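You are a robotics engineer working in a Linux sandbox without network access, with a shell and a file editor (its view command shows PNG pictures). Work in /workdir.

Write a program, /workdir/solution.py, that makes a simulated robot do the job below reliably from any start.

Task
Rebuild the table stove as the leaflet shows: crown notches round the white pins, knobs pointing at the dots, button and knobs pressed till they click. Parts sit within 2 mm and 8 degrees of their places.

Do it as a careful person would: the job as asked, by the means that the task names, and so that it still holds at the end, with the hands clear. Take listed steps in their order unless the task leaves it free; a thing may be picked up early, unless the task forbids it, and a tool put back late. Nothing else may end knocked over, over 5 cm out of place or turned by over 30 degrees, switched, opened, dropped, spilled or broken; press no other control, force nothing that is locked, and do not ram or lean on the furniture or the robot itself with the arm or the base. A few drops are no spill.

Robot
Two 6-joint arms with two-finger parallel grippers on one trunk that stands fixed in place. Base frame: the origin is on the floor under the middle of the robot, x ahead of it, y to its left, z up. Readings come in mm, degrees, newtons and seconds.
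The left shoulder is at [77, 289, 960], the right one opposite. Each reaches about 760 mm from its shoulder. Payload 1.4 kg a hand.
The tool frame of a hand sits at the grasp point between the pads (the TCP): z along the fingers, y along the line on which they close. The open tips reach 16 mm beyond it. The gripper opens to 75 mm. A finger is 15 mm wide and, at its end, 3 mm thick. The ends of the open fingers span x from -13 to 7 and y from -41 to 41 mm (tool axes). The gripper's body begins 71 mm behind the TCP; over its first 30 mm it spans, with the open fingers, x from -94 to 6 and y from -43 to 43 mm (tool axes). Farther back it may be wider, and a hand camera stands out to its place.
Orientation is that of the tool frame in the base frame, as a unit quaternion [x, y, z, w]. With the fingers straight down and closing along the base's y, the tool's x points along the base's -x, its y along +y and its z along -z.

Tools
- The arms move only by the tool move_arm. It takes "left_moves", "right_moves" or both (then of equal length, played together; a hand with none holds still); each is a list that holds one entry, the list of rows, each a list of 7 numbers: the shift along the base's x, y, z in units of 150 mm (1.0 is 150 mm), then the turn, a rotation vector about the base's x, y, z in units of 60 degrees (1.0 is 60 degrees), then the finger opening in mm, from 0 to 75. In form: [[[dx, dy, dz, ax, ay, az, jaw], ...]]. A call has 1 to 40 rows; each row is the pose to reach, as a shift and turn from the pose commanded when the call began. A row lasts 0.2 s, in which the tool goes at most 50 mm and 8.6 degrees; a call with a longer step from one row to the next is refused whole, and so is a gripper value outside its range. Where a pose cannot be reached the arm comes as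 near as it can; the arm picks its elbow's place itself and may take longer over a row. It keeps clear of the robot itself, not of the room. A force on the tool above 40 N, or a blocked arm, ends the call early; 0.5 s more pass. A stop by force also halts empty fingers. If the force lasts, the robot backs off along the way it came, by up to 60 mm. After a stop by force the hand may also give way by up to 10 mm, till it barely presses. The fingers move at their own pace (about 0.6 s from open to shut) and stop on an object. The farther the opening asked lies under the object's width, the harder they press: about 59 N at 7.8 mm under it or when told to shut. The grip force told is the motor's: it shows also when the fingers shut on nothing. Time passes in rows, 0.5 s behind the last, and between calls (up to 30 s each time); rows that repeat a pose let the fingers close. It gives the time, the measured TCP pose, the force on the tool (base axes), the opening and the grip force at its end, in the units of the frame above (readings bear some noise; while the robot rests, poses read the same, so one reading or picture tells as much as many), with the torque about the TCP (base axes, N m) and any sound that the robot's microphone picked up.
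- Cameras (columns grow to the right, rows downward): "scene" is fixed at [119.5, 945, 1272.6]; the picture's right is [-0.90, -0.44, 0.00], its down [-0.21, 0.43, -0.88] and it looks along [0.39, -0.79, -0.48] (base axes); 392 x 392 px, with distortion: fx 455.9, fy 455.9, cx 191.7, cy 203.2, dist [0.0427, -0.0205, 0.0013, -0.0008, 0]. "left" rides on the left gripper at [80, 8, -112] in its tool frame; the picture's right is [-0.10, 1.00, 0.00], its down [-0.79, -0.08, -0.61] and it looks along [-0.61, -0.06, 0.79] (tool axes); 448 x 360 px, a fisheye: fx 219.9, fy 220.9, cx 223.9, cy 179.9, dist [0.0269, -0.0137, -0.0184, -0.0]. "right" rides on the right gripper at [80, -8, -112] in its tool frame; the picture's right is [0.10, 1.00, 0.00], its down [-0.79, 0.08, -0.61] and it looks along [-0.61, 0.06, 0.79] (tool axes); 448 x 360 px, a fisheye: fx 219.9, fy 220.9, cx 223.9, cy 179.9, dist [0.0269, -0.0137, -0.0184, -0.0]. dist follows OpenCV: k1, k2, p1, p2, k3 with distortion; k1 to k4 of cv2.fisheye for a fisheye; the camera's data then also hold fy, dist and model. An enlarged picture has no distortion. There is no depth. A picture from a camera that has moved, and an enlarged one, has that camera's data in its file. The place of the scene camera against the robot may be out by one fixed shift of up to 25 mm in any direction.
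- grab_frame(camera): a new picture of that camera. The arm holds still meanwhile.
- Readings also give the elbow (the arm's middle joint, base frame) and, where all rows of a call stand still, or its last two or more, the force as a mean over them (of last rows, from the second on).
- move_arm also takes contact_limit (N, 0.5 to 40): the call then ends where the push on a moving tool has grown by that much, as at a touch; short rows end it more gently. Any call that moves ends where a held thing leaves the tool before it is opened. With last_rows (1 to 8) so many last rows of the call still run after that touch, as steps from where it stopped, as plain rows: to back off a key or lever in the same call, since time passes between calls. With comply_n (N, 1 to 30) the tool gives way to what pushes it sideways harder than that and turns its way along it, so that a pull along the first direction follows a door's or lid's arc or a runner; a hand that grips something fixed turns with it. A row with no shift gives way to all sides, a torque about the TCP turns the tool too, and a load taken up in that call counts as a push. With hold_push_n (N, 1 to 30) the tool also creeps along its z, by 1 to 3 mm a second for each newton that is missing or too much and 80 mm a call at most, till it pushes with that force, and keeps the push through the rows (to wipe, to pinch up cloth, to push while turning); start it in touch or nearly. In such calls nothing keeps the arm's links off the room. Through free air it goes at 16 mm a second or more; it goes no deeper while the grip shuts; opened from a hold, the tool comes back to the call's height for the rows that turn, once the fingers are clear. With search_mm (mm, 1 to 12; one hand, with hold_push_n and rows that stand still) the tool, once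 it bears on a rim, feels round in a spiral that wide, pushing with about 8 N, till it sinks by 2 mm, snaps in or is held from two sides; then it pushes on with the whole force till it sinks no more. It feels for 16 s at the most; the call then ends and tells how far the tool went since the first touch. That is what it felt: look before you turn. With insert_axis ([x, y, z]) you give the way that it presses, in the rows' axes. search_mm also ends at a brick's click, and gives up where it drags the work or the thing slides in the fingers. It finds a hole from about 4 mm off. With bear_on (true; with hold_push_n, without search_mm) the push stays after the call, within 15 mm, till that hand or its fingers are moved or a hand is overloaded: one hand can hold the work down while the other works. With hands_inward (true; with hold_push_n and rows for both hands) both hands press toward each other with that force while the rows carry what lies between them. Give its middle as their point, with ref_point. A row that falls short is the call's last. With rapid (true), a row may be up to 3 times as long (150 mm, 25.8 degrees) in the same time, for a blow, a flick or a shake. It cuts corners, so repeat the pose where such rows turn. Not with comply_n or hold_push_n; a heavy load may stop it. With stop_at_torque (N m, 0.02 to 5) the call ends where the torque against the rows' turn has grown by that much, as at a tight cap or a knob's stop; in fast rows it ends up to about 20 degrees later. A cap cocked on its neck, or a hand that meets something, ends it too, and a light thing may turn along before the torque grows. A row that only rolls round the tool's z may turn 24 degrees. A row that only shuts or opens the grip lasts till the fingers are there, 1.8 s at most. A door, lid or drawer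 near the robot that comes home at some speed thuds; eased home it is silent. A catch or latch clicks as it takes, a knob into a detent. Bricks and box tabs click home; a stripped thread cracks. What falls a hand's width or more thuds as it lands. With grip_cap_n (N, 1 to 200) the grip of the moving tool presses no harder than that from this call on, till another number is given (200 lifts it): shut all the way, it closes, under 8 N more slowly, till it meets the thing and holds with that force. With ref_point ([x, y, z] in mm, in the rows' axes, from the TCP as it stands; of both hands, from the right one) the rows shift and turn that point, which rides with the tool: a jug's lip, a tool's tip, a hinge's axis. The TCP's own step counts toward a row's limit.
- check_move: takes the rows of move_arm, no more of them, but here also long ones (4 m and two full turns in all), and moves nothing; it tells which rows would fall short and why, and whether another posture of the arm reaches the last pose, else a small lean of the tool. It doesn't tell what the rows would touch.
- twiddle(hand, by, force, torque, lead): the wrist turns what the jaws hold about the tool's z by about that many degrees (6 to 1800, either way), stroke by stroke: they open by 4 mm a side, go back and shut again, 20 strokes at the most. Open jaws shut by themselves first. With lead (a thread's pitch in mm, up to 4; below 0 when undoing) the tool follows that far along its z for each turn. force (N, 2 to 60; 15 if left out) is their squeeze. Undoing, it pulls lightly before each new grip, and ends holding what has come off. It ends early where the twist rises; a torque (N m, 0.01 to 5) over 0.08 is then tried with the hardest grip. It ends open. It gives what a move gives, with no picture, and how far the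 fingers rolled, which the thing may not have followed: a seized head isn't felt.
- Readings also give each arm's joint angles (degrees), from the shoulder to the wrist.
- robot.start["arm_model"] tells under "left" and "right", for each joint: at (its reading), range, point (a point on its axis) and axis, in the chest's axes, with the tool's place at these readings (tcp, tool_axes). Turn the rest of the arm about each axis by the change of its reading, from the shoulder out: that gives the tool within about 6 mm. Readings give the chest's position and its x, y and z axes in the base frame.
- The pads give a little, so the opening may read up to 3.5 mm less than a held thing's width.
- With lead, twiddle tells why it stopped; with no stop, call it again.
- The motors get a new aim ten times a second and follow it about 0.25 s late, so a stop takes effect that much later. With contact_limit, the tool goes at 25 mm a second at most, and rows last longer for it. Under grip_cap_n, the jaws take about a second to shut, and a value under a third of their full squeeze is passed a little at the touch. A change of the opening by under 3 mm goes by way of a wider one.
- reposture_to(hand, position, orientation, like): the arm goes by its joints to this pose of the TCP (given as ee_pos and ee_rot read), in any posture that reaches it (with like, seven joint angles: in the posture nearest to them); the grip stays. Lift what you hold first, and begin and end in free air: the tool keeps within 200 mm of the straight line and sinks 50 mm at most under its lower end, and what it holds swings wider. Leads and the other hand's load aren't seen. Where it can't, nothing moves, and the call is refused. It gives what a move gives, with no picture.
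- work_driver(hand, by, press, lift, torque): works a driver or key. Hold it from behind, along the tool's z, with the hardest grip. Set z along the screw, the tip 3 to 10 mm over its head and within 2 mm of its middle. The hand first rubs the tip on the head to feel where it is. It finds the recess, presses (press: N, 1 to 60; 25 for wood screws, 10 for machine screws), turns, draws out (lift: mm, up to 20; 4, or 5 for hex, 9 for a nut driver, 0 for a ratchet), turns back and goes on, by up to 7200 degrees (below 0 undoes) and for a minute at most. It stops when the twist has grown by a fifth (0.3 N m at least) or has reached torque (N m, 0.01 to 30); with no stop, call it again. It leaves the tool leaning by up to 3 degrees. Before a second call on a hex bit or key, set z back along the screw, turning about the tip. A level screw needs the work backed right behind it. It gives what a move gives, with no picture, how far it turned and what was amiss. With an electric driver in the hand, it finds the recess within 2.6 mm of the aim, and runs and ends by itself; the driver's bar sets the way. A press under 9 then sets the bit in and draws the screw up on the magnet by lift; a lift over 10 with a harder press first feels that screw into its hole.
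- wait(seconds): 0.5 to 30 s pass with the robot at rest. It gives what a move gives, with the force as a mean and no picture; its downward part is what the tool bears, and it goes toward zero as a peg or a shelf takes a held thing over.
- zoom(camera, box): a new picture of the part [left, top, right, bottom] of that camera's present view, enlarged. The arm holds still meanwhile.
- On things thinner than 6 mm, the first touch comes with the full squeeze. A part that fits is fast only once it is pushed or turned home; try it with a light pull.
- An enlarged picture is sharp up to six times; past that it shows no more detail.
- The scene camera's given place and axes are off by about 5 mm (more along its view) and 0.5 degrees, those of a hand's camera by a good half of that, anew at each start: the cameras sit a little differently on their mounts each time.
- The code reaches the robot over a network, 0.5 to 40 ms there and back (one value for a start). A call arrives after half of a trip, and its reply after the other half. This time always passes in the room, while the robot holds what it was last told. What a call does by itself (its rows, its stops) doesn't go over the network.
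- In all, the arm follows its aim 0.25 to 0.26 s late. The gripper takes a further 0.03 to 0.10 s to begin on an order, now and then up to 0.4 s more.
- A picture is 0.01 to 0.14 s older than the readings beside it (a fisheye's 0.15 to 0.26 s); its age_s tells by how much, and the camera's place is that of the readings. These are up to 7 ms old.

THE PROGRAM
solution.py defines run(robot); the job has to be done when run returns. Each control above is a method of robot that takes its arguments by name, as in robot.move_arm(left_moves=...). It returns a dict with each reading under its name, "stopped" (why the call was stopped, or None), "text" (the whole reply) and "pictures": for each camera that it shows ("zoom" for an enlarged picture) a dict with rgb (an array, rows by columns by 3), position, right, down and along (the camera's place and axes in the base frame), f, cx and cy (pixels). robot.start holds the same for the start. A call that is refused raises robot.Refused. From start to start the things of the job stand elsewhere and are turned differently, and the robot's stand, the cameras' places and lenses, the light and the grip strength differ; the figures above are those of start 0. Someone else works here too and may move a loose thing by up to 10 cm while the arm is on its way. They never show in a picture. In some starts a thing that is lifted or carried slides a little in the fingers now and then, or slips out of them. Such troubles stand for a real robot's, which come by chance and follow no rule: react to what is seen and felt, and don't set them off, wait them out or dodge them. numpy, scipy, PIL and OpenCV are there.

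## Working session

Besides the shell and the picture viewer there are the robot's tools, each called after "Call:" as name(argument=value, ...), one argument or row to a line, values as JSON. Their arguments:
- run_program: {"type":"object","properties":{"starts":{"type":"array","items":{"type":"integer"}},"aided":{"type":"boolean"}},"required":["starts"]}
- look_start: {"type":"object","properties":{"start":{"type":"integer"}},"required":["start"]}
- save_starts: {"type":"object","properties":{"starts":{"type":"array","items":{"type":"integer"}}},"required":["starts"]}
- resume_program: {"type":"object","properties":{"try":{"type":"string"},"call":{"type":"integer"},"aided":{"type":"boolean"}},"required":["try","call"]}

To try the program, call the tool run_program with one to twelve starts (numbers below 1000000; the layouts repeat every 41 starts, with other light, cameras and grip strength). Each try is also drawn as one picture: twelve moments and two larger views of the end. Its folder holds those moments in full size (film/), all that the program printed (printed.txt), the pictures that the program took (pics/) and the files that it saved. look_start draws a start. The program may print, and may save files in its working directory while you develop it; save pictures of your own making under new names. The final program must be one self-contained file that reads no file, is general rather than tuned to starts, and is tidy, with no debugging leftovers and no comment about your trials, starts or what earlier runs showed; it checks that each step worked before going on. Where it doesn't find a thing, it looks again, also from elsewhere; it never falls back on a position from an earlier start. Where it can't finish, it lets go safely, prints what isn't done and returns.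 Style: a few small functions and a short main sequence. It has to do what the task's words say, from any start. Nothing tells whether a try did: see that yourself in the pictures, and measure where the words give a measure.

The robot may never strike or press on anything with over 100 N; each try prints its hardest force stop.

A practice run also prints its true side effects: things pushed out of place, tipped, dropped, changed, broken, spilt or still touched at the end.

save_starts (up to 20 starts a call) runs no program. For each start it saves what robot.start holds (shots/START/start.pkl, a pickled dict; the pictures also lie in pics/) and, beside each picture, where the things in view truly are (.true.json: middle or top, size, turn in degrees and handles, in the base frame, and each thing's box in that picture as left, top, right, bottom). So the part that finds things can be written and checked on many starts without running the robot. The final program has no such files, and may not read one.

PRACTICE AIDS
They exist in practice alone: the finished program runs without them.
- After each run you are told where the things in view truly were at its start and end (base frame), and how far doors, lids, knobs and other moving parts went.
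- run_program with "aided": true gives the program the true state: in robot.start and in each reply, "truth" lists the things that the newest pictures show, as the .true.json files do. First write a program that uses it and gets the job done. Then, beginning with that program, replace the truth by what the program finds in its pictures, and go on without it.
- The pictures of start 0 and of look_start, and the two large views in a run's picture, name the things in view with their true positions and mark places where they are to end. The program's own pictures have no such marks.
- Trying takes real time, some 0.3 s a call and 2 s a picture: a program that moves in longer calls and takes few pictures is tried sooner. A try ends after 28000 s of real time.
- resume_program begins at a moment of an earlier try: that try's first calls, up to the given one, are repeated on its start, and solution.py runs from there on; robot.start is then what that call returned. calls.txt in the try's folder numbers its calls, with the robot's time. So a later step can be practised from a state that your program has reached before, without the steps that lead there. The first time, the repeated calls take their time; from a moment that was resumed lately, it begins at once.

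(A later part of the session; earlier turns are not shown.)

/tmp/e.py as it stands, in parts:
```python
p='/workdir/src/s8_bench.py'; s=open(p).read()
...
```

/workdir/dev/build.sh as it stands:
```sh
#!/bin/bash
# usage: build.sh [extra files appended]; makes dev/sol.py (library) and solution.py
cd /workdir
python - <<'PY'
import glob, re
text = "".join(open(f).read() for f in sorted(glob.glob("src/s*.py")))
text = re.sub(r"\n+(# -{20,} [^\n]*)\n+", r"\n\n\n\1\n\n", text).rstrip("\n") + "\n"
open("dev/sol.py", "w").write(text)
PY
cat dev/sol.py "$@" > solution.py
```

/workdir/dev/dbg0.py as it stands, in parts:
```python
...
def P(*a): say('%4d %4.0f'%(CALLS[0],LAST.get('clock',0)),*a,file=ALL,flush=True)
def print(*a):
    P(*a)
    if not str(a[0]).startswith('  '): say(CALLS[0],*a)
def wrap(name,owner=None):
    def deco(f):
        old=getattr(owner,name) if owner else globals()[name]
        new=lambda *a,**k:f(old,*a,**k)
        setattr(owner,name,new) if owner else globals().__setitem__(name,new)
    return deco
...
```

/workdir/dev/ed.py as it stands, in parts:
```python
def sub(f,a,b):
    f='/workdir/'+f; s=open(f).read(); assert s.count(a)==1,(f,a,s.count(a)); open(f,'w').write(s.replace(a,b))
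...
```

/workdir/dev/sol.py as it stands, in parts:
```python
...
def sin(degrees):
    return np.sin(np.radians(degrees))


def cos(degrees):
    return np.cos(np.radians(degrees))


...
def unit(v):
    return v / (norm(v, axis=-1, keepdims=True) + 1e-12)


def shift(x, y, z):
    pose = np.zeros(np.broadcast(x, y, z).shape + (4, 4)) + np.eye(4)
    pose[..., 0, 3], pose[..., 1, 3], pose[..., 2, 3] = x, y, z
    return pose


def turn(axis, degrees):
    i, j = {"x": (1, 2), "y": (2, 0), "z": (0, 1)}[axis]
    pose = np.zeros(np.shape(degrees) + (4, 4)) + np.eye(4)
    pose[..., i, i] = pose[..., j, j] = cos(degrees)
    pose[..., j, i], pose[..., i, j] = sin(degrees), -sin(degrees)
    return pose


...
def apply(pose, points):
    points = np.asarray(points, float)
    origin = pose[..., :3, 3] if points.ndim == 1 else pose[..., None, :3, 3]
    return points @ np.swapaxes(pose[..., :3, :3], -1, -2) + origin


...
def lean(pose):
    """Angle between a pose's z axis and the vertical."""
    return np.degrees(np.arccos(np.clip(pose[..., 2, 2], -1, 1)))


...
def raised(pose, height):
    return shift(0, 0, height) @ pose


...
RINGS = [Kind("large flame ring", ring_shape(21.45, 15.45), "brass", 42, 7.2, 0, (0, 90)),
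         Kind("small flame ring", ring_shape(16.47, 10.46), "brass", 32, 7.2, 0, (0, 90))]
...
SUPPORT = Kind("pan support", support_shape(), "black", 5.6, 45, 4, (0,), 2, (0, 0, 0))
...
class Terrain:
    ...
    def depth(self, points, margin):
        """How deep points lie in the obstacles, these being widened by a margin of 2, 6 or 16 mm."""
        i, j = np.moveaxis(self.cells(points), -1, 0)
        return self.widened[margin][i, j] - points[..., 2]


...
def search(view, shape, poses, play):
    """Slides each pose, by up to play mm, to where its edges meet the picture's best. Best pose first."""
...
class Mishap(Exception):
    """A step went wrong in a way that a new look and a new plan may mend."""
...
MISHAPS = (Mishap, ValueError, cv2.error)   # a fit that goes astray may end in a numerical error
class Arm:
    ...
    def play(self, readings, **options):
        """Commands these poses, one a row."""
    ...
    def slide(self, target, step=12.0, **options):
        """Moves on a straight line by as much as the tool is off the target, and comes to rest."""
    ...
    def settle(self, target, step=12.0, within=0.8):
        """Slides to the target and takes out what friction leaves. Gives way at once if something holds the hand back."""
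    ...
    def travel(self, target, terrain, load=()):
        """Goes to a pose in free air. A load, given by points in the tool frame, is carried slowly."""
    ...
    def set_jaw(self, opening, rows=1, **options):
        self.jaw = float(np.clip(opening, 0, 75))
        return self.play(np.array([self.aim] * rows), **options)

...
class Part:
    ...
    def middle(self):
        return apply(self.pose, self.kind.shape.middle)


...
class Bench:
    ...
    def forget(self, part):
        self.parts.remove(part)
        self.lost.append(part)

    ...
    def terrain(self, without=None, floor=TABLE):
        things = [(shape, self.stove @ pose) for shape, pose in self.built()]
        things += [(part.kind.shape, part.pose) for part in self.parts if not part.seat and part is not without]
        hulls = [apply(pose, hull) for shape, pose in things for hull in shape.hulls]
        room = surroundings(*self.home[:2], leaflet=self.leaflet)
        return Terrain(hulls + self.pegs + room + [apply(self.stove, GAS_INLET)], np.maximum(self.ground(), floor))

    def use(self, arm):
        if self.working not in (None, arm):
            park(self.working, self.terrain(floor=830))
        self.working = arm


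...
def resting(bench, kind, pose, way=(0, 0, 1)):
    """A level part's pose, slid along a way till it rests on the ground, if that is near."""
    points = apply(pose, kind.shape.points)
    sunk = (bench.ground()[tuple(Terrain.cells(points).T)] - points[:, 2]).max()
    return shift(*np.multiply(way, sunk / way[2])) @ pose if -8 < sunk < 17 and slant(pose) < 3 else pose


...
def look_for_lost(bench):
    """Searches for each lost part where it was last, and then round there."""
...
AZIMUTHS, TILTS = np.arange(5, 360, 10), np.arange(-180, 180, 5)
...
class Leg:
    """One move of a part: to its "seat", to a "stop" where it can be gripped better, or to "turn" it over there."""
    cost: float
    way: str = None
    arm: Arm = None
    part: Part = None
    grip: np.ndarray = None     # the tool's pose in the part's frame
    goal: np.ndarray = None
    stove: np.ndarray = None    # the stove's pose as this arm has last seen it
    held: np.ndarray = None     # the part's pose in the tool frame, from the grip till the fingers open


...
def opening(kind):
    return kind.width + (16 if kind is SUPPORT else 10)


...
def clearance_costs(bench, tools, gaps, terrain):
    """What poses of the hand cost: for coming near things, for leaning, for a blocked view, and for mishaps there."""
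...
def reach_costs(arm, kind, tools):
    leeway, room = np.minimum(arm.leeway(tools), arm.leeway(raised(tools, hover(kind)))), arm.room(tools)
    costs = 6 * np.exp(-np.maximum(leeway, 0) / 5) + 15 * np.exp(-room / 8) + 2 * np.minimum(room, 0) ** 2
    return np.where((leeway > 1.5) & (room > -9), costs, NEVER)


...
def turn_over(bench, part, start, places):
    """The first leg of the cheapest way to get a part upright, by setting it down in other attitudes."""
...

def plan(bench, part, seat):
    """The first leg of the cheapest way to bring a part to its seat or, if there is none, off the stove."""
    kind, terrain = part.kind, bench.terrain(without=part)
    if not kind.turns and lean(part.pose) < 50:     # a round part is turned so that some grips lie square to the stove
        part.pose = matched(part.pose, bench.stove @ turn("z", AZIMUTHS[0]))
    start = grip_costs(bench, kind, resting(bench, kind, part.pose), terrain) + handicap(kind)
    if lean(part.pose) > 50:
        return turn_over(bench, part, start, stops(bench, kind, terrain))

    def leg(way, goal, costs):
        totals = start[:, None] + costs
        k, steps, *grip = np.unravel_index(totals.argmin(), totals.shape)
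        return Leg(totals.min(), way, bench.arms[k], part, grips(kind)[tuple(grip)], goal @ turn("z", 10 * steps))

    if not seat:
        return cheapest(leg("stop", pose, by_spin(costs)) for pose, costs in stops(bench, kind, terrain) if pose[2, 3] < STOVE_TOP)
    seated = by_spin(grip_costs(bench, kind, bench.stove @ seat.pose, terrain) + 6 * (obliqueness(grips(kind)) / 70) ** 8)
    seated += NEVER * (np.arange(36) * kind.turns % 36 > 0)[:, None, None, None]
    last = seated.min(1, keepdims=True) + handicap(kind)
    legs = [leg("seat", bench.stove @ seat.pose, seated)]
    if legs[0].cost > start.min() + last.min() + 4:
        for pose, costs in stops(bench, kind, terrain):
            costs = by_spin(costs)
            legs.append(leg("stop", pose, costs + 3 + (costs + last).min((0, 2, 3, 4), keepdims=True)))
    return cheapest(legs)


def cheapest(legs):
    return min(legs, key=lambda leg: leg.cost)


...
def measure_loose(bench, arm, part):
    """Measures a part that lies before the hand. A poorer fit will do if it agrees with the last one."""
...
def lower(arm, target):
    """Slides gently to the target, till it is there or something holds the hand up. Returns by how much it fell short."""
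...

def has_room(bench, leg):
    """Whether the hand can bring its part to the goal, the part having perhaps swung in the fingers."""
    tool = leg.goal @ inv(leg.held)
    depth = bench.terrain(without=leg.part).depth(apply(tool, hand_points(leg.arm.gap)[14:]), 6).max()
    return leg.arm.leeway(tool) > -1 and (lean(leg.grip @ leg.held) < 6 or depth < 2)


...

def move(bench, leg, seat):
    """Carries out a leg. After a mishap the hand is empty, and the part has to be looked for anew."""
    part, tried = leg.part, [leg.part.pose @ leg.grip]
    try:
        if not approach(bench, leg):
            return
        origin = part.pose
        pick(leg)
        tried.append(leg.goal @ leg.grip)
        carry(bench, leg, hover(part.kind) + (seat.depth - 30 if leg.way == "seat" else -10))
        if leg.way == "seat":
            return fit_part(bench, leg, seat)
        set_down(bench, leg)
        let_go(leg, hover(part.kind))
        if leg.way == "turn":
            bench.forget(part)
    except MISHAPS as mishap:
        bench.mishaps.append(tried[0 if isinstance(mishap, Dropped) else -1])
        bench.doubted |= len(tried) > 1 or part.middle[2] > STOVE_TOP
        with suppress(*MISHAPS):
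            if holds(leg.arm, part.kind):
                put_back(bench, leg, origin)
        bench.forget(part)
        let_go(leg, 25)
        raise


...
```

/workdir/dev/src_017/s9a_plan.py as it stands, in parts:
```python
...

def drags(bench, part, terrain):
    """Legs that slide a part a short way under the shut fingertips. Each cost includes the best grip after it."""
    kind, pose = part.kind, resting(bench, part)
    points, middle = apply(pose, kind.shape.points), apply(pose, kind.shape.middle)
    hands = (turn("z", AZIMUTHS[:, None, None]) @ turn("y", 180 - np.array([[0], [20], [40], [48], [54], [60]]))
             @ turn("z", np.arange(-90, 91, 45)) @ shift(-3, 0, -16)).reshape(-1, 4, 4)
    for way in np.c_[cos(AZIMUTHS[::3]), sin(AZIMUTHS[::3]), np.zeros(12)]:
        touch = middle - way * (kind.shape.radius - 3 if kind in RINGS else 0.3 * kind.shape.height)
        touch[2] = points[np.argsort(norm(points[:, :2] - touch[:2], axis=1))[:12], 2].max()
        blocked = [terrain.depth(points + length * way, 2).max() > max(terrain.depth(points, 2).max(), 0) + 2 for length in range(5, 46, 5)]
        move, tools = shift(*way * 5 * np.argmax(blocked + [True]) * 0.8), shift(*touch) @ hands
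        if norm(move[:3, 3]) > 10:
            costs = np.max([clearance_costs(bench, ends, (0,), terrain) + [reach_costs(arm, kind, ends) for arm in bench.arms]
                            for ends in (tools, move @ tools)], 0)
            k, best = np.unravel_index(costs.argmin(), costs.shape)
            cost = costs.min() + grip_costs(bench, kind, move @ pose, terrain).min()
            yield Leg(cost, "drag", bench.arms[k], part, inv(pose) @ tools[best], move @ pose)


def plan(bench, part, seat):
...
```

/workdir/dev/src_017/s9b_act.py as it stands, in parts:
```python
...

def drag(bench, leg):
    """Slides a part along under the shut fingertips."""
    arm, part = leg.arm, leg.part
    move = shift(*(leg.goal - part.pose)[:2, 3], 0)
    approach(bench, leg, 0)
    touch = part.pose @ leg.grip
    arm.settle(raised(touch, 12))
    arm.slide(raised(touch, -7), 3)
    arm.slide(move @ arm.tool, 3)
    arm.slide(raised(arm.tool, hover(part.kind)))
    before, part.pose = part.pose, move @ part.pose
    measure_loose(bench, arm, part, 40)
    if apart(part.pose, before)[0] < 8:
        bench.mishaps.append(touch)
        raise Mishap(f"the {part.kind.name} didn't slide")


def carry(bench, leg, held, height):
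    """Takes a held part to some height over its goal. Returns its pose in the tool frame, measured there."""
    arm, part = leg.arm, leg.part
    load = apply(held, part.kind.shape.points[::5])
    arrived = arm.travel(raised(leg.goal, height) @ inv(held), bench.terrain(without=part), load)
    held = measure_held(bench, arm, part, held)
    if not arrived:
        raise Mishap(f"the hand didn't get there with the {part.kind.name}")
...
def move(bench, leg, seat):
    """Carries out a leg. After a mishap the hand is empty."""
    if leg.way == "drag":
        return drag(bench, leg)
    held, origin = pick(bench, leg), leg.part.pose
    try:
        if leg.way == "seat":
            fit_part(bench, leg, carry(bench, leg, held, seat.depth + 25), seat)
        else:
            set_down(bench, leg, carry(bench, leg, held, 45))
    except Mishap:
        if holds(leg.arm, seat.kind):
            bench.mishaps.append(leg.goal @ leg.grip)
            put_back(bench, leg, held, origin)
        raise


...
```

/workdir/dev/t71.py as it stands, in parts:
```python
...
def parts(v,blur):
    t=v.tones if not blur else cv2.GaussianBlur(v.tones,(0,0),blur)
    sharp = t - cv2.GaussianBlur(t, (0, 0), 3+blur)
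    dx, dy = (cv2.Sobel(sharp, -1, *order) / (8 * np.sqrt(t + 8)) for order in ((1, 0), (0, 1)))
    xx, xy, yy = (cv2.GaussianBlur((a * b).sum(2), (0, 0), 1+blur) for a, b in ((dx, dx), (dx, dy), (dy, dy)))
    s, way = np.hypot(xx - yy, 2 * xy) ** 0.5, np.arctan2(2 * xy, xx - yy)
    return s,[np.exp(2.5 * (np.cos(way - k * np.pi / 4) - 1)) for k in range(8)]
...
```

```bash
cd /workdir/dev; cat > e50.py <<'E'
from ed import *
sub('src/s9a_plan.py','''"""One move of a part: to its "seat", to a "stop" where it can be gripped better, or to "turn" it over there."""''',
 '''"""One move of a part: to its "seat", to a "stop" where it can be gripped better, to "turn" it over there, or a "drag"."""''')
sub('src/s9a_plan.py','''def plan(bench, part, seat):
''','''def drags(bench, part, terrain):
    """Legs that draw a part toward an arm. The shut fingers, turned on their side, reach farther than any grip."""
    points = apply(resting(bench, part.kind, part.pose), part.kind.shape.points)
    top = shift(*part.middle[:2], points[:, 2].max() - 4 * (part.kind in RINGS))
    azimuths, tilts, rolls = np.reshape(np.meshgrid(AZIMUTHS, np.arange(40, 71, 2.5), (-90, -75, 75, 90)), (3, -1))
    tools = top @ turn("z", azimuths) @ turn("y", 180 - tilts) @ turn("z", rolls) @ shift(-3, 0, -16)
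    for arm, aside in product(bench.arms, range(-50, 51, 25)):
        way = apply(turn("z", aside), 60 * unit((arm.foot - part.middle) * [1, 1, 0]))
        costs = sum(clearance_costs(bench, ends, (0,), terrain) + reach_costs(arm, part.kind, ends) for ends in (tools, shift(*way) @ tools))
        costs += abs(aside) / 10 + 20 * any(terrain.depth(points + share * way, 2).max() > 3 for share in (0.3, 0.6, 1))
        yield Leg(costs.min(), "drag", arm, part, inv(part.pose) @ tools[costs.argmin()], shift(*way) @ part.pose)


def far_off(bench, part):
    return part.kind is not SUPPORT and all(norm((part.middle - arm.foot)[:2]) > 680 for arm in bench.arms)


def plan(bench, part, seat):
''')
sub('src/s9a_plan.py','''    if lean(part.pose) > 50:
        return turn_over(''','''    if start.min() > 30 and far_off(bench, part):
        return cheapest(drags(bench, part, terrain))
    if lean(part.pose) > 50:
        return turn_over(''')
sub('src/s9b_act.py','''def has_room(bench, leg):
''','''def drag(bench, leg):
    """Sets the shut fingertips on a part and draws it over the table. Afterwards it has to be looked for anew."""
    arm, part, way = leg.arm, leg.part, (leg.goal - leg.part.pose)[:3, 3]
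    bench.use(arm)
    bench.mishaps.append(part.pose @ leg.grip)     # should the part stay where it is, the next try is a different one
    try:
        arm.jaw = 0
        if not arm.travel(raised(part.pose @ leg.grip, 55), bench.terrain()):
            raise Mishap(f"the hand didn't get to the {part.kind.name}")
        measure_loose(bench, arm, part)
        arm.settle(raised(part.pose @ leg.grip, 20))
        measure_loose(bench, arm, part)
        lower(arm, part.pose @ leg.grip)
        for _ in range(3):
            part.pose = shift(*way / 3) @ part.pose
            arm.slide(part.pose @ leg.grip, 4)
    finally:
        bench.forget(part)
        arm.slide(raised(arm.tool, 75))
        arm.set_jaw(opening(part.kind))


def has_room(bench, leg):
''')
sub('src/s9b_act.py','''    move(bench, leg, seat)
    return True
''','''    if leg.way == "drag":
        drag(bench, leg)
    else:
        move(bench, leg, seat)
    return True
''')
E
python e50.py
cat >> dbg0.py <<'E'
@wrap('drag')
def _(old,bench,leg):
    t=leg.part.pose@leg.grip
    print('DRAG',leg.part.kind.name,'lean %.0f'%lean(leg.part.pose),leg.arm.side,'cost %.1f tilt %.0f'%(leg.cost,180-lean(t)),leg.part.middle.round(),'->',leg.goal[:2,3].round()); n=len(MOVES)
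    try: old(bench,leg)
    finally:
        for m in MOVES[n:]: P('    ',m['call'],m['stack'][-2:],'tip',apply(m['tool'],[3,0,16]).round(1),'aim-read',(m['aim']-m['reading'])[:3,3].round(1),m['F'],m['stopped'])
E
cat > dbg_drag.py <<'E'

@wrap('clearance_costs')
def _(old,bench,tools,gaps,terrain):
    c=old(bench,tools,gaps,terrain)
    return c+30*(180-lean(tools)<51) if gaps==(0,) else c
def rebuild(bench):
    far=sorted([p for p in bench.parts if p.kind is not SUPPORT],key=lambda p:-norm((p.middle-bench.arms[1].foot)[:2]))
    for part in far[:6]:
        leg=cheapest(drags(bench,part,bench.terrain(without=part)))
        if leg.cost>20: continue
        was=part.middle
        try: drag(bench,leg)
        except MISHAPS as m: print('mishap',m)
        look_for_lost(bench); print('now',bench.parts[-1].kind.name,bench.parts[-1].middle.round(),'moved %.0f'%norm(bench.parts[-1].middle-was))
E
cd ..; dev/build.sh dev/dbg0.py dev/dbg_drag.py; python dev/lint.py dev/sol.py | grep -v "unused local"
```

```text
unused globals ['run', 'stove_shape']
stored only set()
max line 141 lines 1992
```

Call:
run_program(
  starts=[1032,1051,1038,1048],
)

```text
start 1032: the program ran to its end; ended at 394 s after 210 calls; force stops 0; side effects: none; picture: runs/042_start1032/film.png
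truly, at the start (base frame, mm): table stove middle [504.0, 177.0, 784.0], turned -92.0 degrees; large burner crown middle [559.0, -89.0, 761.0], turned 39.0 degrees; large flame ring middle [677.0, -112.0, 745.0], turned 33.0 degrees; large stove cap middle [304.0, 19.0, 746.0], turned -139.0 degrees; stove pan support middle [590.0, 540.0, 771.0], turned 36.0 degrees; small burner crown middle [504.0, -364.0, 753.0], turned -162.0 degrees; small flame ring middle [723.0, -181.0, 745.0], turned 57.0 degrees; small stove cap middle [304.0, -208.0, 747.0], turned -155.0 degrees; stove pan support middle [385.0, 575.0, 771.0], turned -154.0 degrees; stove knob middle [304.0, -57.0, 755.0], turned 11.0 degrees; stove knob middle [399.0, -157.0, 758.0], turned -53.0 degrees; spark button middle [535.0, -295.0, 748.0], turned -38.0 degrees; burner board middle [460.0, -145.0, 747.0], turned -90.0 degrees; support board middle [473.0, 480.0, 744.0], turned -90.0 degrees
truly, at the end (base frame, mm): table stove middle [504.0, 177.0, 784.0], turned -92.0 degrees; large burner crown middle [559.0, -89.0, 761.0], turned 39.0 degrees; large flame ring middle [677.0, -112.0, 745.0], turned 33.0 degrees; large stove cap middle [302.0, 18.0, 746.0], turned -139.0 degrees; stove pan support middle [590.0, 540.0, 771.0], turned 36.0 degrees; small burner crown middle [506.0, -355.0, 754.0], turned -152.0 degrees; small flame ring middle [663.0, -188.0, 745.0], turned 53.0 degrees; small stove cap middle [304.0, -208.0, 747.0], turned -155.0 degrees; stove pan support middle [385.0, 575.0, 771.0], turned -154.0 degrees; stove knob middle [304.0, -57.0, 755.0], turned 11.0 degrees; stove knob middle [399.0, -157.0, 758.0], turned -53.0 degrees; spark button middle [535.0, -296.0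, 748.0], turned -38.0 degrees; support board middle [473.0, 480.0, 744.0], turned -90.0 degrees; burner board middle [460.0, -145.0, 747.0], turned -90.0 degrees
97 DRAG small flame ring lean 1 right cost 6.3 tilt 52 [ 714. -185.  746.] -> [ 655. -195.]
113 now small flame ring [ 657. -185.  746.] moved 57
113 DRAG large crown lean 0 right cost 6.0 tilt 52 [554. -90. 761.] -> [ 498. -114.]
136 now large crown [554. -91. 761.] moved 0
136 DRAG button lean 1 right cost 6.0 tilt 52 [ 533. -299.  749.] -> [ 473. -299.]
160 now button [ 531. -297.  749.] moved 3
160 DRAG small crown lean 1 right cost 6.0 tilt 52 [ 499. -367.  753.] -> [ 440. -358.]
184 now small crown [ 501. -360.  752.] moved 8
184 DRAG large cap lean 0 right cost 16.2 tilt 52 [300.  23. 746.] -> [248.  -5.]
209 now large cap [299.  22. 746.] moved 2
210 Not done: large crown, small crown, large flame ring, small flame ring, large cap, small cap, pan support, pan support, knob, button, knob
210 END calls 210 pics 72 real 472 cpu 44

start 1051: the program ran to its end; ended at 468 s after 245 calls; force stops 0; side effects: none; picture: runs/042_start1051/film.png
truly, at the start (base frame, mm): table stove middle [485.0, 130.0, 784.0], turned -90.0 degrees; large burner crown middle [535.0, -122.0, 761.0], turned 0.0 degrees; large flame ring middle [301.0, -296.0, 750.0], turned -164.0 degrees; large stove cap middle [457.0, -103.0, 760.0], turned -167.0 degrees; stove pan support middle [526.0, 416.0, 775.0], turned 104.0 degrees; small burner crown middle [723.0, -340.0, 753.0], turned 130.0 degrees; small flame ring middle [317.0, -85.0, 751.0], turned -17.0 degrees; small stove cap middle [643.0, -280.0, 746.0], turned 91.0 degrees; stove pan support middle [332.0, 525.0, 771.0], turned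 45.0 degrees; stove knob middle [395.0, -124.0, 758.0], turned -175.0 degrees; stove knob middle [372.0, -299.0, 758.0], turned -77.0 degrees; spark button middle [336.0, -354.0, 748.0], turned -61.0 degrees; burner board middle [460.0, -195.0, 747.0], turned -90.0 degrees; support board middle [463.0, 440.0, 744.0], turned -92.0 degrees
truly, at the end (base frame, mm): table stove middle [485.0, 130.0, 784.0], turned -90.0 degrees; large burner crown middle [535.0, -122.0, 761.0], turned 0.0 degrees; large flame ring middle [301.0, -296.0, 750.0], turned -164.0 degrees; large stove cap middle [457.0, -102.0, 760.0], turned -167.0 degrees; stove pan support middle [526.0, 416.0, 775.0], turned 104.0 degrees; small burner crown middle [716.0, -340.0, 754.0], turned 124.0 degrees; small flame ring middle [316.0, -86.0, 751.0], turned -17.0 degrees; small stove cap middle [643.0, -280.0, 746.0], turned 90.0 degrees; stove pan support middle [332.0, 525.0, 771.0], turned 45.0 degrees; stove knob middle [395.0, -124.0, 758.0], turned -175.0 degrees; stove knob middle [372.0, -299.0, 758.0], turned -77.0 degrees; spark button middle [336.0, -354.0, 748.0], turned -61.0 degrees; burner board middle [460.0, -195.0, 747.0], turned -90.0 degrees; support board middle [463.0, 440.0, 744.0], turned -92.0 degrees
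103 DRAG small crown lean 0 right cost 6.1 tilt 52 [ 710. -345.  753.] -> [ 650. -341.]
129 now small crown [ 708. -344.  750.] moved 4
129 DRAG small cap lean 0 right cost 11.1 tilt 52 [ 633. -285.  746.] -> [ 595. -332.]
154 now small cap [ 633. -285.  746.] moved 0
154 DRAG large crown lean 0 right cost 8.5 tilt 52 [ 528. -122.  761.] -> [ 486. -165.]
177 now large crown [ 529. -123.  761.] moved 2
177 DRAG large cap lean 29 left cost 8.9 tilt 52 [ 452. -100.  757.] -> [396. -82.]
201 now large cap [ 453. -102.  757.] moved 2
201 DRAG knob lean 1 right cost 6.0 tilt 52 [ 390. -122.  759.] -> [ 337. -151.]
223 now knob [ 389. -122.  759.] moved 1
223 DRAG small flame ring lean 21 right cost 7.3 tilt 52 [310. -81. 751.] -> [ 266. -122.]
244 now small flame ring [309. -82. 750.] moved 3
245 Not done: large crown, small crown, large flame ring, small flame ring, large cap, small cap, pan support, pan support, knob, button, knob
245 END calls 245 pics 84 real 561 cpu 50

start 1038: the program ran to its end; ended at 374 s after 188 calls; force stops 0; side effects: none; picture: runs/042_start1038/film.png
truly, at the start (base frame, mm): table stove middle [557.0, 165.0, 784.0], turned -90.0 degrees; large burner crown middle [588.0, -138.0, 761.0], turned 68.0 degrees; large flame ring middle [600.0, -264.0, 751.0], turned 91.0 degrees; large stove cap middle [516.0, -263.0, 751.0], turned -175.0 degrees; stove pan support middle [662.0, 543.0, 771.0], turned -50.0 degrees; small burner crown middle [720.0, -194.0, 753.0], turned -91.0 degrees; small flame ring middle [350.0, 79.0, 745.0], turned -28.0 degrees; small stove cap middle [445.0, -265.0, 750.0], turned -113.0 degrees; stove pan support middle [411.0, 483.0, 775.0], turned 85.0 degrees; stove knob middle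 [440.0, -95.0, 758.0], turned 128.0 degrees; stove knob middle [441.0, -154.0, 758.0], turned 107.0 degrees; spark button middle [353.0, -283.0, 748.0], turned 9.0 degrees
truly, at the end (base frame, mm): table stove middle [557.0, 165.0, 784.0], turned -90.0 degrees; large burner crown middle [589.0, -137.0, 761.0], turned 68.0 degrees; large flame ring middle [600.0, -264.0, 751.0], turned 91.0 degrees; large stove cap middle [516.0, -263.0, 751.0], turned -175.0 degrees; stove pan support middle [662.0, 543.0, 771.0], turned -50.0 degrees; small burner crown middle [713.0, -195.0, 754.0], turned -88.0 degrees; small flame ring middle [310.0, 33.0, 745.0], turned -19.0 degrees; small stove cap middle [446.0, -266.0, 747.0], turned -112.0 degrees; stove pan support middle [411.0, 483.0, 775.0], turned 85.0 degrees; stove knob middle [440.0, -94.0, 758.0], turned 128.0 degrees; stove knob middle [441.0, -154.0, 758.0], turned 107.0 degrees; spark button middle [353.0, -283.0, 748.0], turned 9.0 degrees; support board middle [517.0, 492.0, 744.0], turned -90.0 degrees; burner board middle [510.0, -145.0, 747.0], turned -90.0 degrees
99 DRAG small crown lean 0 right cost 8.5 tilt 52 [ 718. -192.  753.] -> [ 669. -226.]
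123 now small crown [ 716. -195.  752.] moved 4
123 DRAG large crown lean 0 right cost 6.0 tilt 52 [ 588. -138.  761.] -> [ 531. -155.]
145 now large crown [ 591. -136.  761.] moved 3
145 DRAG small flame ring lean 1 right cost 8.0 tilt 52 [352.  82. 746.] -> [316.  34.]
163 now small flame ring [313.  36. 746.] moved 61
163 DRAG knob lean 0 left cost 6.0 tilt 52 [442. -91. 759.] -> [400. -48.]
187 now knob [442. -91. 759.] moved 0
188 Not done: large crown, small crown, large flame ring, small flame ring, large cap, small cap, pan support, pan support, knob, button, knob
188 END calls 188 pics 65 real 449 cpu 44

start 1048: the program ran to its end; ended at 471 s after 241 calls; force stops 0; side effects: none; picture: runs/042_start1048/film.png
truly, at the start (base frame, mm): table stove middle [420.0, 178.0, 784.0], turned 85.0 degrees; large burner crown middle [560.0, -73.0, 761.0], turned 60.0 degrees; large flame ring middle [397.0, -329.0, 745.0], turned -161.0 degrees; large stove cap middle [555.0, -199.0, 754.0], turned -65.0 degrees; stove pan support middle [634.0, 493.0, 771.0], turned 18.0 degrees; small burner crown middle [673.0, -299.0, 753.0], turned -119.0 degrees; small flame ring middle [302.0, -99.0, 750.0], turned -169.0 degrees; small stove cap middle [484.0, -81.0, 757.0], turned -84.0 degrees; stove pan support middle [367.0, 564.0, 771.0], turned 108.0 degrees; stove knob middle [383.0, -103.0, 758.0], turned -176.0 degrees; stove knob middle [331.0, -178.0, 758.0], turned 125.0 degrees; spark button middle [334.0, -245.0, 756.0], turned -134.0 degrees; burner board middle [460.0, -145.0, 747.0], turned -90.0 degrees
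truly, at the end (base frame, mm): table stove middle [420.0, 178.0, 784.0], turned 85.0 degrees; large burner crown middle [560.0, -73.0, 761.0], turned 60.0 degrees; large flame ring middle [348.0, -326.0, 745.0], turned -165.0 degrees; large stove cap middle [552.0, -200.0, 754.0], turned -65.0 degrees; stove pan support middle [634.0, 493.0, 771.0], turned 18.0 degrees; small burner crown middle [664.0, -295.0, 754.0], turned -113.0 degrees; small flame ring middle [280.0, -54.0, 745.0], turned -178.0 degrees; small stove cap middle [484.0, -81.0, 757.0], turned -84.0 degrees; stove pan support middle [367.0, 564.0, 771.0], turned 108.0 degrees; stove knob middle [382.0, -103.0, 758.0], turned -176.0 degrees; stove knob middle [331.0, -178.0, 758.0], turned 125.0 degrees; spark button middle [334.0, -245.0, 756.0], turned -134.0 degrees; support board middle [460.0, 480.0, 744.0], turned -90.0 degrees; burner board middle [460.0, -145.0, 747.0], turned -90.0 degrees
105 DRAG small crown lean 1 right cost 6.0 tilt 52 [ 668. -304.  753.] -> [ 608. -304.]
127 now small crown [ 660. -299.  751.] moved 10
127 DRAG large crown lean 0 right cost 11.0 tilt 52 [556. -75. 761.] -> [ 540. -133.]
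151 now large crown [556. -73. 761.] moved 2
151 DRAG large cap lean 0 right cost 6.1 tilt 52 [ 552. -202.  754.] -> [ 493. -214.]
177 now large cap [ 549. -201.  754.] moved 4
177 DRAG small cap lean 27 right cost 11.0 tilt 52 [482. -82. 755.] -> [ 466. -140.]
200 now small cap [482. -81. 755.] moved 1
200 DRAG knob lean 1 right cost 6.5 tilt 52 [ 379. -104.  759.] -> [ 328. -136.]
222 now knob [ 381. -107.  759.] moved 3
222 DRAG large flame ring lean 0 right cost 8.5 tilt 52 [ 393. -334.  746.] -> [ 333. -328.]
240 now large flame ring [ 344. -329.  746.] moved 49
241 Not done: small crown, large crown, small flame ring, large flame ring, small cap, large cap, pan support, pan support, knob, button, knob
241 END calls 241 pics 82 real 545 cpu 48
```

```bash
cd /workdir; grep -A22 "DRAG small c" runs/042_start1051/all.txt | grep -v " v[0-9]" | cut -c1-170 | head -48;  grep -A18 "DRAG small fl" runs/042_start1032/all.txt | grep -v " v[0-9]" | cut -c1-170 | head -20
```

```text
 103  233 DRAG small crown lean 0 right cost 6.1 tilt 52 [ 710. -345.  753.] -> [ 650. -341.]
 119  260      104 ['travel', '<genexpr>'] tip [ 257.8  414.  1045.4] aim-read [-0.5  0.2 -0.6] [ 0.3 -0.2  0.3] None
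 119  260      105 ['travel', '<genexpr>'] tip [ 710.2 -344.8  820.8] aim-read [-0.5 -0.4 -0.2] [-0.1  0.3  0.6] None
 119  260      107 ['settle', 'slide'] tip [ 714.4 -341.9  781.3] aim-read [-0.1 -0.4  0. ] [-3.   0.5  0.7] None
 119  260      108 ['settle', 'slide'] tip [ 714.7 -343.6  780.6] aim-read [-0.5  0.3  0. ] [-1.8 -0.5  0.8] None
 119  260      109 ['settle', 'slide'] tip [ 714.1 -343.   779.9] aim-read [-0.3  0.4  0.7] [0.9 0.2 0.2] None
 119  260      111 ['lower', 'slide'] tip [ 715.1 -343.1  762.2] aim-read [-0.4  0.6 -0.5] [-1.6 -0.1  0.5] None
 119  260      112 ['lower', 'slide'] tip [ 714.9 -344.   762. ] aim-read [-1.1  0.8 -1.9] [0.4 1.1 1.2] None
 119  260      113 ['lower', 'slide'] tip [ 714.9 -343.7  762. ] aim-read [-1.8  0.7 -3.2] [-0.8 -0.5  1.4] None
 119  260      114 ['lower', 'slide'] tip [ 714.8 -343.8  761.8] aim-read [-2.3  0.8 -4.4] [0.3 0.2 1.8] None
 119  260      115 ['drag', 'slide'] tip [ 693.  -342.2  757.3] aim-read [-1.4  0.6 -0.9] [ 1.4 -0.3 -1.5] None
 119  260      116 ['drag', 'slide'] tip [ 671.9 -340.3  757.1] aim-read [ 0.3 -0.1  2.9] [ 1.1 -0.8 -1.2] None
 119  260      117 ['drag', 'slide'] tip [ 653.9 -339.8  760.4] aim-read [0.5 0.1 3.2] [ 1.1  0.1 -1.4] None
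 119  260      118 ['drag', 'slide'] tip [ 655.1 -340.   835.7] aim-read [-0.5  0.3  2.8] [-0.4 -0.7 -1.3] None
 119  260      119 ['drag', 'set_jaw'] tip [ 655.3 -340.7  836.5] aim-read [-0.7  1.   2. ] [-0.5  1.2 -0.3] None
 127  268 scan 3 views ['small crown']
 129  270 now small crown [ 708. -344.  750.] moved 4
 129  270 DRAG small cap lean 0 right cost 11.1 tilt 52 [ 633. -285.  746.] -> [ 595. -332.]
 142  294      130 ['travel', '<genexpr>'] tip [ 647.3 -300.6  828.2] aim-read [ 0.4  0.7 -0.1] [-2.7  0.4  0.4] None
 142  294      131 ['travel', '<genexpr>'] tip [ 631.8 -285.8  806.4] aim-read [1.1 0.6 0.5] [ 0.7 -0.2  0.4] None
 142  294      133 ['settle', 'slide'] tip [ 635.2 -282.   767.3] aim-read [ 1.1 -0.1  0.2] [-1.   0.   2.5] None
 142  294      134 ['settle', 'slide'] tip [ 635.6 -283.2  767.3] aim-read [ 1.  -0.9  0.8] [-0.9 -0.5  0.5] None
 142  294      135 ['settle', 'slide'] tip [ 635.6 -284.   767.3] aim-read [ 0.8 -0.9  1.4] [-0.6  0.1 -0.7] None
 142  294      137 ['lower', 'slide'] tip [ 635.1 -282.6  748.7] aim-read [0.6 0.9 0.2] [-0.8  0.2  1.6] None
 142  294      138 ['drag', 'slide'] tip [ 624.3 -297.2  749.2] aim-read [-0.6  0.3 -0.4] [ 0.9  0.1 -0.5] None
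 142  294      139 ['drag', 'slide'] tip [ 609.  -312.8  746.2] aim-read [ 0.4 -0.5  1.9] [ 1.4 -0.4 -1.1] None
 142  294      140 ['drag', 'slide'] tip [ 598.2 -330.5  748.4] aim-read [-0.1  0.9  2.3] [ 0.7 -0.4 -1. ] None
 142  294      141 ['drag', 'slide'] tip [ 597.6 -330.3  823. ] aim-read [0.5 0.8 2.6] [-0.6  0.7 -1.4] None
 142  294      142 ['drag', 'set_jaw'] tip [ 597.6 -330.3  824.6] aim-read [0.5 0.7 0.9] [-0.3 -0.3 -0.6] None
 148  304 scan 2 views ['small cap']
 154  314 now small cap [ 633. -285.  746.] moved 0
 154  314 DRAG large crown lean 0 right cost 8.5 tilt 52 [ 528. -122.  761.] -> [ 486. -165.]
  97  215 DRAG small flame ring lean 1 right cost 6.3 tilt 52 [ 714. -185.  746.] -> [ 655. -195.]
 106  231   lower short 2.8 [1.9 0.4] F [2.9 0.2 0.2]
 108  235   move r {} [12.06  2.58] z 750.5 F [2.4 1.3 0.5] 
 109  237   move r {} [13.96  3.24] z 750.3 F [3.4 0.3 1.5] 
 111  241      98 ['travel', '<genexpr>'] tip [ 258.6  407.2 1039.1] aim-read [-1.5 -0.7  0.9] [ 0.5 -0.7  0.5] None
 111  241      99 ['travel', '<genexpr>'] tip [ 714.7 -185.4  801.2] aim-read [-0.9  0.6  1.1] [-1.2 -0.3  0.4] None
 111  241      101 ['settle', 'slide'] tip [ 718.1 -177.9  762.7] aim-read [ 0.3 -0.6 -1. ] [-2.3  0.7  1.6] None
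 111  241      102 ['settle', 'slide'] tip [ 719.3 -177.9  760. ] aim-read [-0.8 -1.2 -1.4] [-2.5 -0.4  0.3] None
 111  241      103 ['settle', 'slide'] tip [ 717.5 -178.6  757.2] aim-read [-0.1 -1.1  1. ] [-1.8 -0.5  0.6] None
 111  241      105 ['lower', 'slide'] tip [ 718.5 -180.9  741.7] aim-read [-0.3  0.2 -1.2] [ 0.8 -0.5  0.4] None
 111  241      106 ['lower', 'slide'] tip [ 718.9 -178.3  741.5] aim-read [-2.2 -0.2 -4. ] [2.9 0.2 0.2] None
 111  241      107 ['drag', 'slide'] tip [ 701.4 -181.1  741.2] aim-read [-6.2 -1.3 -6.5] [ 2.3  0.4 -0.3] None
 111  241      108 ['drag', 'slide'] tip [ 679.7 -185.4  740.9] aim-read [-8.2 -1.6 -8.7] [2.4 1.3 0.5] None
 111  241      109 ['drag', 'slide'] tip [ 658.7 -190.3  740.6] aim-read [ -9.   -0.4 -10.7] [3.4 0.3 1.5] None
 111  241      110 ['drag', 'slide'] tip [ 648.9 -190.3  802.9] aim-read [ 0.2 -0.6  1.3] [ 0.3  0.  -1.2] None
 111  241      111 ['drag', 'set_jaw'] tip [ 648.9 -190.6  802.6] aim-read [ 0.2 -0.3  1.6] [ 1.6 -0.9 -0.7] None
```

```bash
cd /workdir/dev; cat > e51.py <<'E'
from ed import *
sub('src/s9b_act.py','''        for _ in range(3):
            part.pose = shift(*way / 3) @ part.pose
            arm.slide(part.pose @ leg.grip, 4)
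''','''        arm.play(raised(arm.aim, np.linspace(-4, -20, 5)))
        arm.play(shift(*np.outer(way, np.linspace(0, 1, 16))) @ arm.aim)
        part.pose = shift(*way) @ part.pose
''')
sub('dev/dbg_drag.py','for part in far[:6]:','for part in [p for p in far if lean(p.pose)<8 or lean(p.pose)>60][:3]:')
sub('dev/dbg_drag.py',"look_for_lost(bench); print('now',bench.parts[-1].kind.name,bench.parts[-1].middle.round(),'moved %.0f'%norm(bench.parts[-1].middle-was))","bench.parts.append(bench.lost.pop())")
E
python e51.py; cd ..; dev/build.sh dev/dbg0.py dev/dbg_drag.py
```

```text
(no output)
```

Call:
run_program(
  starts=[1032,1051,1045,1048],
)

```text
start 1032: the program ran to its end; ended at 269 s after 125 calls; force stops 0; side effects: none; picture: runs/043_start1032/film.png
truly, at the start (base frame, mm): table stove middle [504.0, 177.0, 784.0], turned -92.0 degrees; large burner crown middle [559.0, -89.0, 761.0], turned 39.0 degrees; large flame ring middle [677.0, -112.0, 745.0], turned 33.0 degrees; large stove cap middle [304.0, 19.0, 746.0], turned -139.0 degrees; stove pan support middle [590.0, 540.0, 771.0], turned 36.0 degrees; small burner crown middle [504.0, -364.0, 753.0], turned -162.0 degrees; small flame ring middle [723.0, -181.0, 745.0], turned 57.0 degrees; small stove cap middle [304.0, -208.0, 747.0], turned -155.0 degrees; stove pan support middle [385.0, 575.0, 771.0], turned -154.0 degrees; stove knob middle [304.0, -57.0, 755.0], turned 11.0 degrees; stove knob middle [399.0, -157.0, 758.0], turned -53.0 degrees; spark button middle [535.0, -295.0, 748.0], turned -38.0 degrees; burner board middle [460.0, -145.0, 747.0], turned -90.0 degrees; support board middle [473.0, 480.0, 744.0], turned -90.0 degrees
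truly, at the end (base frame, mm): table stove middle [504.0, 177.0, 784.0], turned -92.0 degrees; large burner crown middle [562.0, -86.0, 761.0], turned 40.0 degrees; large flame ring middle [677.0, -112.0, 745.0], turned 33.0 degrees; large stove cap middle [304.0, 19.0, 746.0], turned -139.0 degrees; stove pan support middle [590.0, 540.0, 771.0], turned 36.0 degrees; small burner crown middle [504.0, -364.0, 753.0], turned -162.0 degrees; small flame ring middle [668.0, -189.0, 745.0], turned 52.0 degrees; small stove cap middle [304.0, -208.0, 747.0], turned -155.0 degrees; stove pan support middle [385.0, 575.0, 771.0], turned -154.0 degrees; stove knob middle [304.0, -57.0, 755.0], turned 11.0 degrees; stove knob middle [399.0, -157.0, 758.0], turned -53.0 degrees; spark button middle [535.0, -295.0, 748.0], turned -38.0 degrees; support board middle [473.0, 480.0, 744.0], turned -90.0 degrees; burner board middle [460.0, -145.0, 747.0], turned -90.0 degrees
100 DRAG small flame ring lean 1 right cost 6.3 tilt 52 [ 718. -184.  746.] -> [ 659. -194.]
112 DRAG large crown lean 0 right cost 6.0 tilt 52 [554. -87. 761.] -> [ 499. -110.]
125 Not done: large crown, small crown, large flame ring, small flame ring, large cap, small cap, pan support, pan support, knob, button, knob
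125 END calls 125 pics 47 real 307 cpu 35

start 1051: the program ran to its end; ended at 305 s after 139 calls; force stops 0; side effects: none; picture: runs/043_start1051/film.png
truly, at the start (base frame, mm): table stove middle [485.0, 130.0, 784.0], turned -90.0 degrees; large burner crown middle [535.0, -122.0, 761.0], turned 0.0 degrees; large flame ring middle [301.0, -296.0, 750.0], turned -164.0 degrees; large stove cap middle [457.0, -103.0, 760.0], turned -167.0 degrees; stove pan support middle [526.0, 416.0, 775.0], turned 104.0 degrees; small burner crown middle [723.0, -340.0, 753.0], turned 130.0 degrees; small flame ring middle [317.0, -85.0, 751.0], turned -17.0 degrees; small stove cap middle [643.0, -280.0, 746.0], turned 91.0 degrees; stove pan support middle [332.0, 525.0, 771.0], turned 45.0 degrees; stove knob middle [395.0, -124.0, 758.0], turned -175.0 degrees; stove knob middle [372.0, -299.0, 758.0], turned -77.0 degrees; spark button middle [336.0, -354.0, 748.0], turned -61.0 degrees; burner board middle [460.0, -195.0, 747.0], turned -90.0 degrees; support board middle [463.0, 440.0, 744.0], turned -92.0 degrees
truly, at the end (base frame, mm): table stove middle [485.0, 130.0, 784.0], turned -90.0 degrees; large burner crown middle [535.0, -129.0, 764.0], turned -5.0 degrees; large flame ring middle [301.0, -296.0, 750.0], turned -164.0 degrees; large stove cap middle [457.0, -102.0, 760.0], turned -167.0 degrees; stove pan support middle [526.0, 416.0, 775.0], turned 104.0 degrees; small burner crown middle [719.0, -340.0, 754.0], turned 123.0 degrees; small flame ring middle [317.0, -85.0, 751.0], turned -17.0 degrees; small stove cap middle [643.0, -279.0, 746.0], turned 91.0 degrees; stove pan support middle [332.0, 525.0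, 771.0], turned 45.0 degrees; stove knob middle [395.0, -124.0, 758.0], turned -175.0 degrees; stove knob middle [372.0, -299.0, 758.0], turned -77.0 degrees; spark button middle [336.0, -354.0, 748.0], turned -61.0 degrees; burner board middle [460.0, -195.0, 747.0], turned -90.0 degrees; support board middle [463.0, 440.0, 744.0], turned -92.0 degrees
102 DRAG small crown lean 0 right cost 6.1 tilt 52 [ 710. -345.  753.] -> [ 650. -341.]
115 DRAG small cap lean 0 right cost 11.1 tilt 52 [ 633. -286.  746.] -> [ 595. -333.]
126 DRAG large crown lean 0 right cost 8.5 tilt 52 [ 528. -121.  761.] -> [ 486. -164.]
139 Not done: large crown, small crown, large flame ring, small flame ring, large cap, small cap, pan support, pan support, knob, button, knob
139 END calls 139 pics 49 real 352 cpu 36

start 1045: the program ran to its end; ended at 293 s after 142 calls; force stops 0; side effects: none; picture: runs/043_start1045/film.png
truly, at the start (base frame, mm): table stove middle [499.0, 144.0, 784.0], turned -89.0 degrees; large burner crown middle [617.0, -139.0, 753.0], turned 14.0 degrees; large flame ring middle [314.0, -349.0, 745.0], turned -100.0 degrees; large stove cap middle [352.0, -207.0, 754.0], turned -2.0 degrees; stove pan support middle [652.0, 443.0, 771.0], turned -173.0 degrees; small burner crown middle [727.0, -254.0, 753.0], turned -30.0 degrees; small flame ring middle [327.0, 13.0, 745.0], turned -79.0 degrees; small stove cap middle [472.0, -315.0, 747.0], turned 12.0 degrees; stove pan support middle [414.0, 497.0, 771.0], turned -5.0 degrees; stove knob middle [308.0, -124.0, 756.0], turned -143.0 degrees; stove knob middle [447.0, -184.0, 758.0], turned 67.0 degrees; spark button middle [393.0, -329.0, 748.0], turned -59.0 degrees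; burner board middle [460.0, -195.0, 747.0], turned -90.0 degrees
truly, at the end (base frame, mm): table stove middle [499.0, 144.0, 784.0], turned -89.0 degrees; large burner crown middle [617.0, -139.0, 753.0], turned 14.0 degrees; large flame ring middle [314.0, -349.0, 745.0], turned -100.0 degrees; large stove cap middle [352.0, -207.0, 754.0], turned -2.0 degrees; stove pan support middle [652.0, 443.0, 771.0], turned -173.0 degrees; small burner crown middle [727.0, -261.0, 754.0], turned -38.0 degrees; small flame ring middle [335.0, -41.0, 745.0], turned -79.0 degrees; small stove cap middle [472.0, -315.0, 747.0], turned 12.0 degrees; stove pan support middle [414.0, 497.0, 771.0], turned -5.0 degrees; stove knob middle [308.0, -125.0, 756.0], turned -143.0 degrees; stove knob middle [447.0, -184.0, 758.0], turned 67.0 degrees; spark button middle [393.0, -329.0, 748.0], turned -59.0 degrees; burner board middle [460.0, -195.0, 747.0], turned -90.0 degrees; support board middle [469.0, 444.0, 744.0], turned -91.0 degrees
112 DRAG small crown lean 0 right cost 6.0 tilt 52 [ 728. -253.  753.] -> [ 668. -257.]
126 DRAG small flame ring lean 0 right cost 17.5 tilt 52 [325.  15. 746.] -> [336. -44.]
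142 Not done: small crown, large crown, small flame ring, large flame ring, small cap, large cap, pan support, pan support, knob, button, knob
142 END calls 142 pics 51 real 335 cpu 37

start 1048: the program ran to its end; ended at 307 s after 145 calls; force stops 0; side effects: none; picture: runs/043_start1048/film.png
truly, at the start (base frame, mm): table stove middle [420.0, 178.0, 784.0], turned 85.0 degrees; large burner crown middle [560.0, -73.0, 761.0], turned 60.0 degrees; large flame ring middle [397.0, -329.0, 745.0], turned -161.0 degrees; large stove cap middle [555.0, -199.0, 754.0], turned -65.0 degrees; stove pan support middle [634.0, 493.0, 771.0], turned 18.0 degrees; small burner crown middle [673.0, -299.0, 753.0], turned -119.0 degrees; small flame ring middle [302.0, -99.0, 750.0], turned -169.0 degrees; small stove cap middle [484.0, -81.0, 757.0], turned -84.0 degrees; stove pan support middle [367.0, 564.0, 771.0], turned 108.0 degrees; stove knob middle [383.0, -103.0, 758.0], turned -176.0 degrees; stove knob middle [331.0, -178.0, 758.0], turned 125.0 degrees; spark button middle [334.0, -245.0, 756.0], turned -134.0 degrees; burner board middle [460.0, -145.0, 747.0], turned -90.0 degrees
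truly, at the end (base frame, mm): table stove middle [420.0, 178.0, 784.0], turned 85.0 degrees; large burner crown middle [556.0, -78.0, 764.0], turned 61.0 degrees; large flame ring middle [397.0, -329.0, 745.0], turned -161.0 degrees; large stove cap middle [553.0, -200.0, 754.0], turned -65.0 degrees; stove pan support middle [634.0, 493.0, 771.0], turned 18.0 degrees; small burner crown middle [669.0, -298.0, 754.0], turned -111.0 degrees; small flame ring middle [302.0, -99.0, 750.0], turned -169.0 degrees; small stove cap middle [484.0, -81.0, 757.0], turned -84.0 degrees; stove pan support middle [367.0, 564.0, 771.0], turned 108.0 degrees; stove knob middle [383.0, -103.0, 758.0], turned -176.0 degrees; stove knob middle [331.0, -178.0, 758.0], turned 125.0 degrees; spark button middle [334.0, -245.0, 756.0], turned -134.0 degrees; support board middle [460.0, 480.0, 744.0], turned -90.0 degrees; burner board middle [460.0, -145.0, 747.0], turned -90.0 degrees
107 DRAG small crown lean 1 right cost 6.0 tilt 52 [ 669. -303.  753.] -> [ 609. -303.]
120 DRAG large crown lean 0 right cost 8.5 tilt 52 [557. -75. 761.] -> [ 518. -120.]
131 DRAG large cap lean 1 right cost 6.1 tilt 52 [ 552. -202.  754.] -> [ 493. -214.]
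145 Not done: small crown, large crown, small flame ring, large flame ring, small cap, large cap, pan support, pan support, knob, button, knob
145 END calls 145 pics 52 real 364 cpu 36
```

```bash
cd /workdir; cat > dev/t95.py <<'E'
import glob,re,numpy as np
seen={}
starts=set()
for f in sorted(glob.glob('runs/*/all.txt')):
    L=open(f).read().split('\n'); s=int(f.split('start')[1].split('/')[0])
    legs=[(i,m.group(1),np.array([float(v) for v in m.group(2).split()])) for i,l in enumerate(L) for m in [re.search(r'LEG \w+ (.*?) (?:left|right) cost.*?\[([^\]]*)\]',l)] if m]
    if len(legs)>10: starts.add(s)
    for i,l in enumerate(L):
        if 'is not where it lay' in l:
            a=[g for g in legs if g[0]<i]; b=[g for g in legs if g[0]>i]
            if a and b and a[-1][1]==b[0][1]:
                p,q=a[-1][2],b[0][2]; d=np.linalg.norm((p-q)[:2])
                if 15<d<115: seen[(s,a[-1][1])]=(d,np.hypot(p[0]-60,abs(p[1])-300),np.hypot(q[0]-60,abs(q[1])-300))
print(len(starts),'starts',len(seen),'moves')
from collections import Counter
print(Counter(k[1] for k in seen))
print('dist',np.sort([round(v[0]) for v in seen.values()]))
for k,v in sorted(seen.items(),key=lambda kv:-max(kv[1][1:]))[:8]: print(k,np.round(v))
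# far parts by layout
import json
far=Counter(); lay=set()
for f in sorted(glob.glob('runs/*/all.txt'))[::-1]:
    s=int(f.split('start')[1].split('/')[0])%41
    if s in lay: continue
    first={}
    for l in open(f):
        m=re.search(r'LEG \w+ (.*?) (?:left|right) cost.*?\[([^\]]*)\]',l)
        if m: first.setdefault(m.group(1),np.array([float(v) for v in m.group(2).split()]))
    if len(first)<9: continue
    lay.add(s); rng=np.random.default_rng(0); a=rng.uniform(0,6.283,2000); d=rng.uniform(40,100,2000)
    for k,p in first.items():
        r=np.hypot(p[0]+d*np.cos(a)-60,abs(p[1]+d*np.sin(a))-300); far[k]+=np.mean(r>(712 if 'crown' in k else 702))
print(len(lay),'layouts; chance that a move puts it out of reach',{k:round(v/len(lay),3) for k,v in far.items()})
E
python dev/t95.py
```

```text
100 starts 40 moves
Counter({'small crown': 10, 'small flame ring': 8, 'large crown': 7, 'large flame ring': 4, 'knob': 4, 'button': 3, 'large cap': 2, 'small cap': 2})
dist [23 27 30 48 48 48 51 51 52 52 56 57 59 59 60 61 61 62 63 64 65 65 67 73
 76 77 80 81 81 83 86 87 88 91 94 94 96 96 98 99]
(255, 'small crown') [ 61. 569. 628.]
(183, 'large crown') [ 65. 611. 567.]
(30, 'large crown') [ 51. 554. 596.]
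(29, 'small crown') [ 94. 573. 568.]
(74, 'small crown') [ 98. 504. 558.]
(71, 'large crown') [ 27. 551. 529.]
(23, 'large crown') [ 48. 549. 522.]
(59, 'small crown') [ 88. 548. 493.]
34 layouts; chance that a move puts it out of reach {'large crown': np.float64(0.008), 'small crown': np.float64(0.053), 'large flame ring': np.float64(0.031), 'small flame ring': np.float64(0.016), 'large cap': np.float64(0.002), 'small cap': np.float64(0.062), 'pan support': np.float64(0.0), 'knob': np.float64(0.0), 'button': np.float64(0.0)}
```

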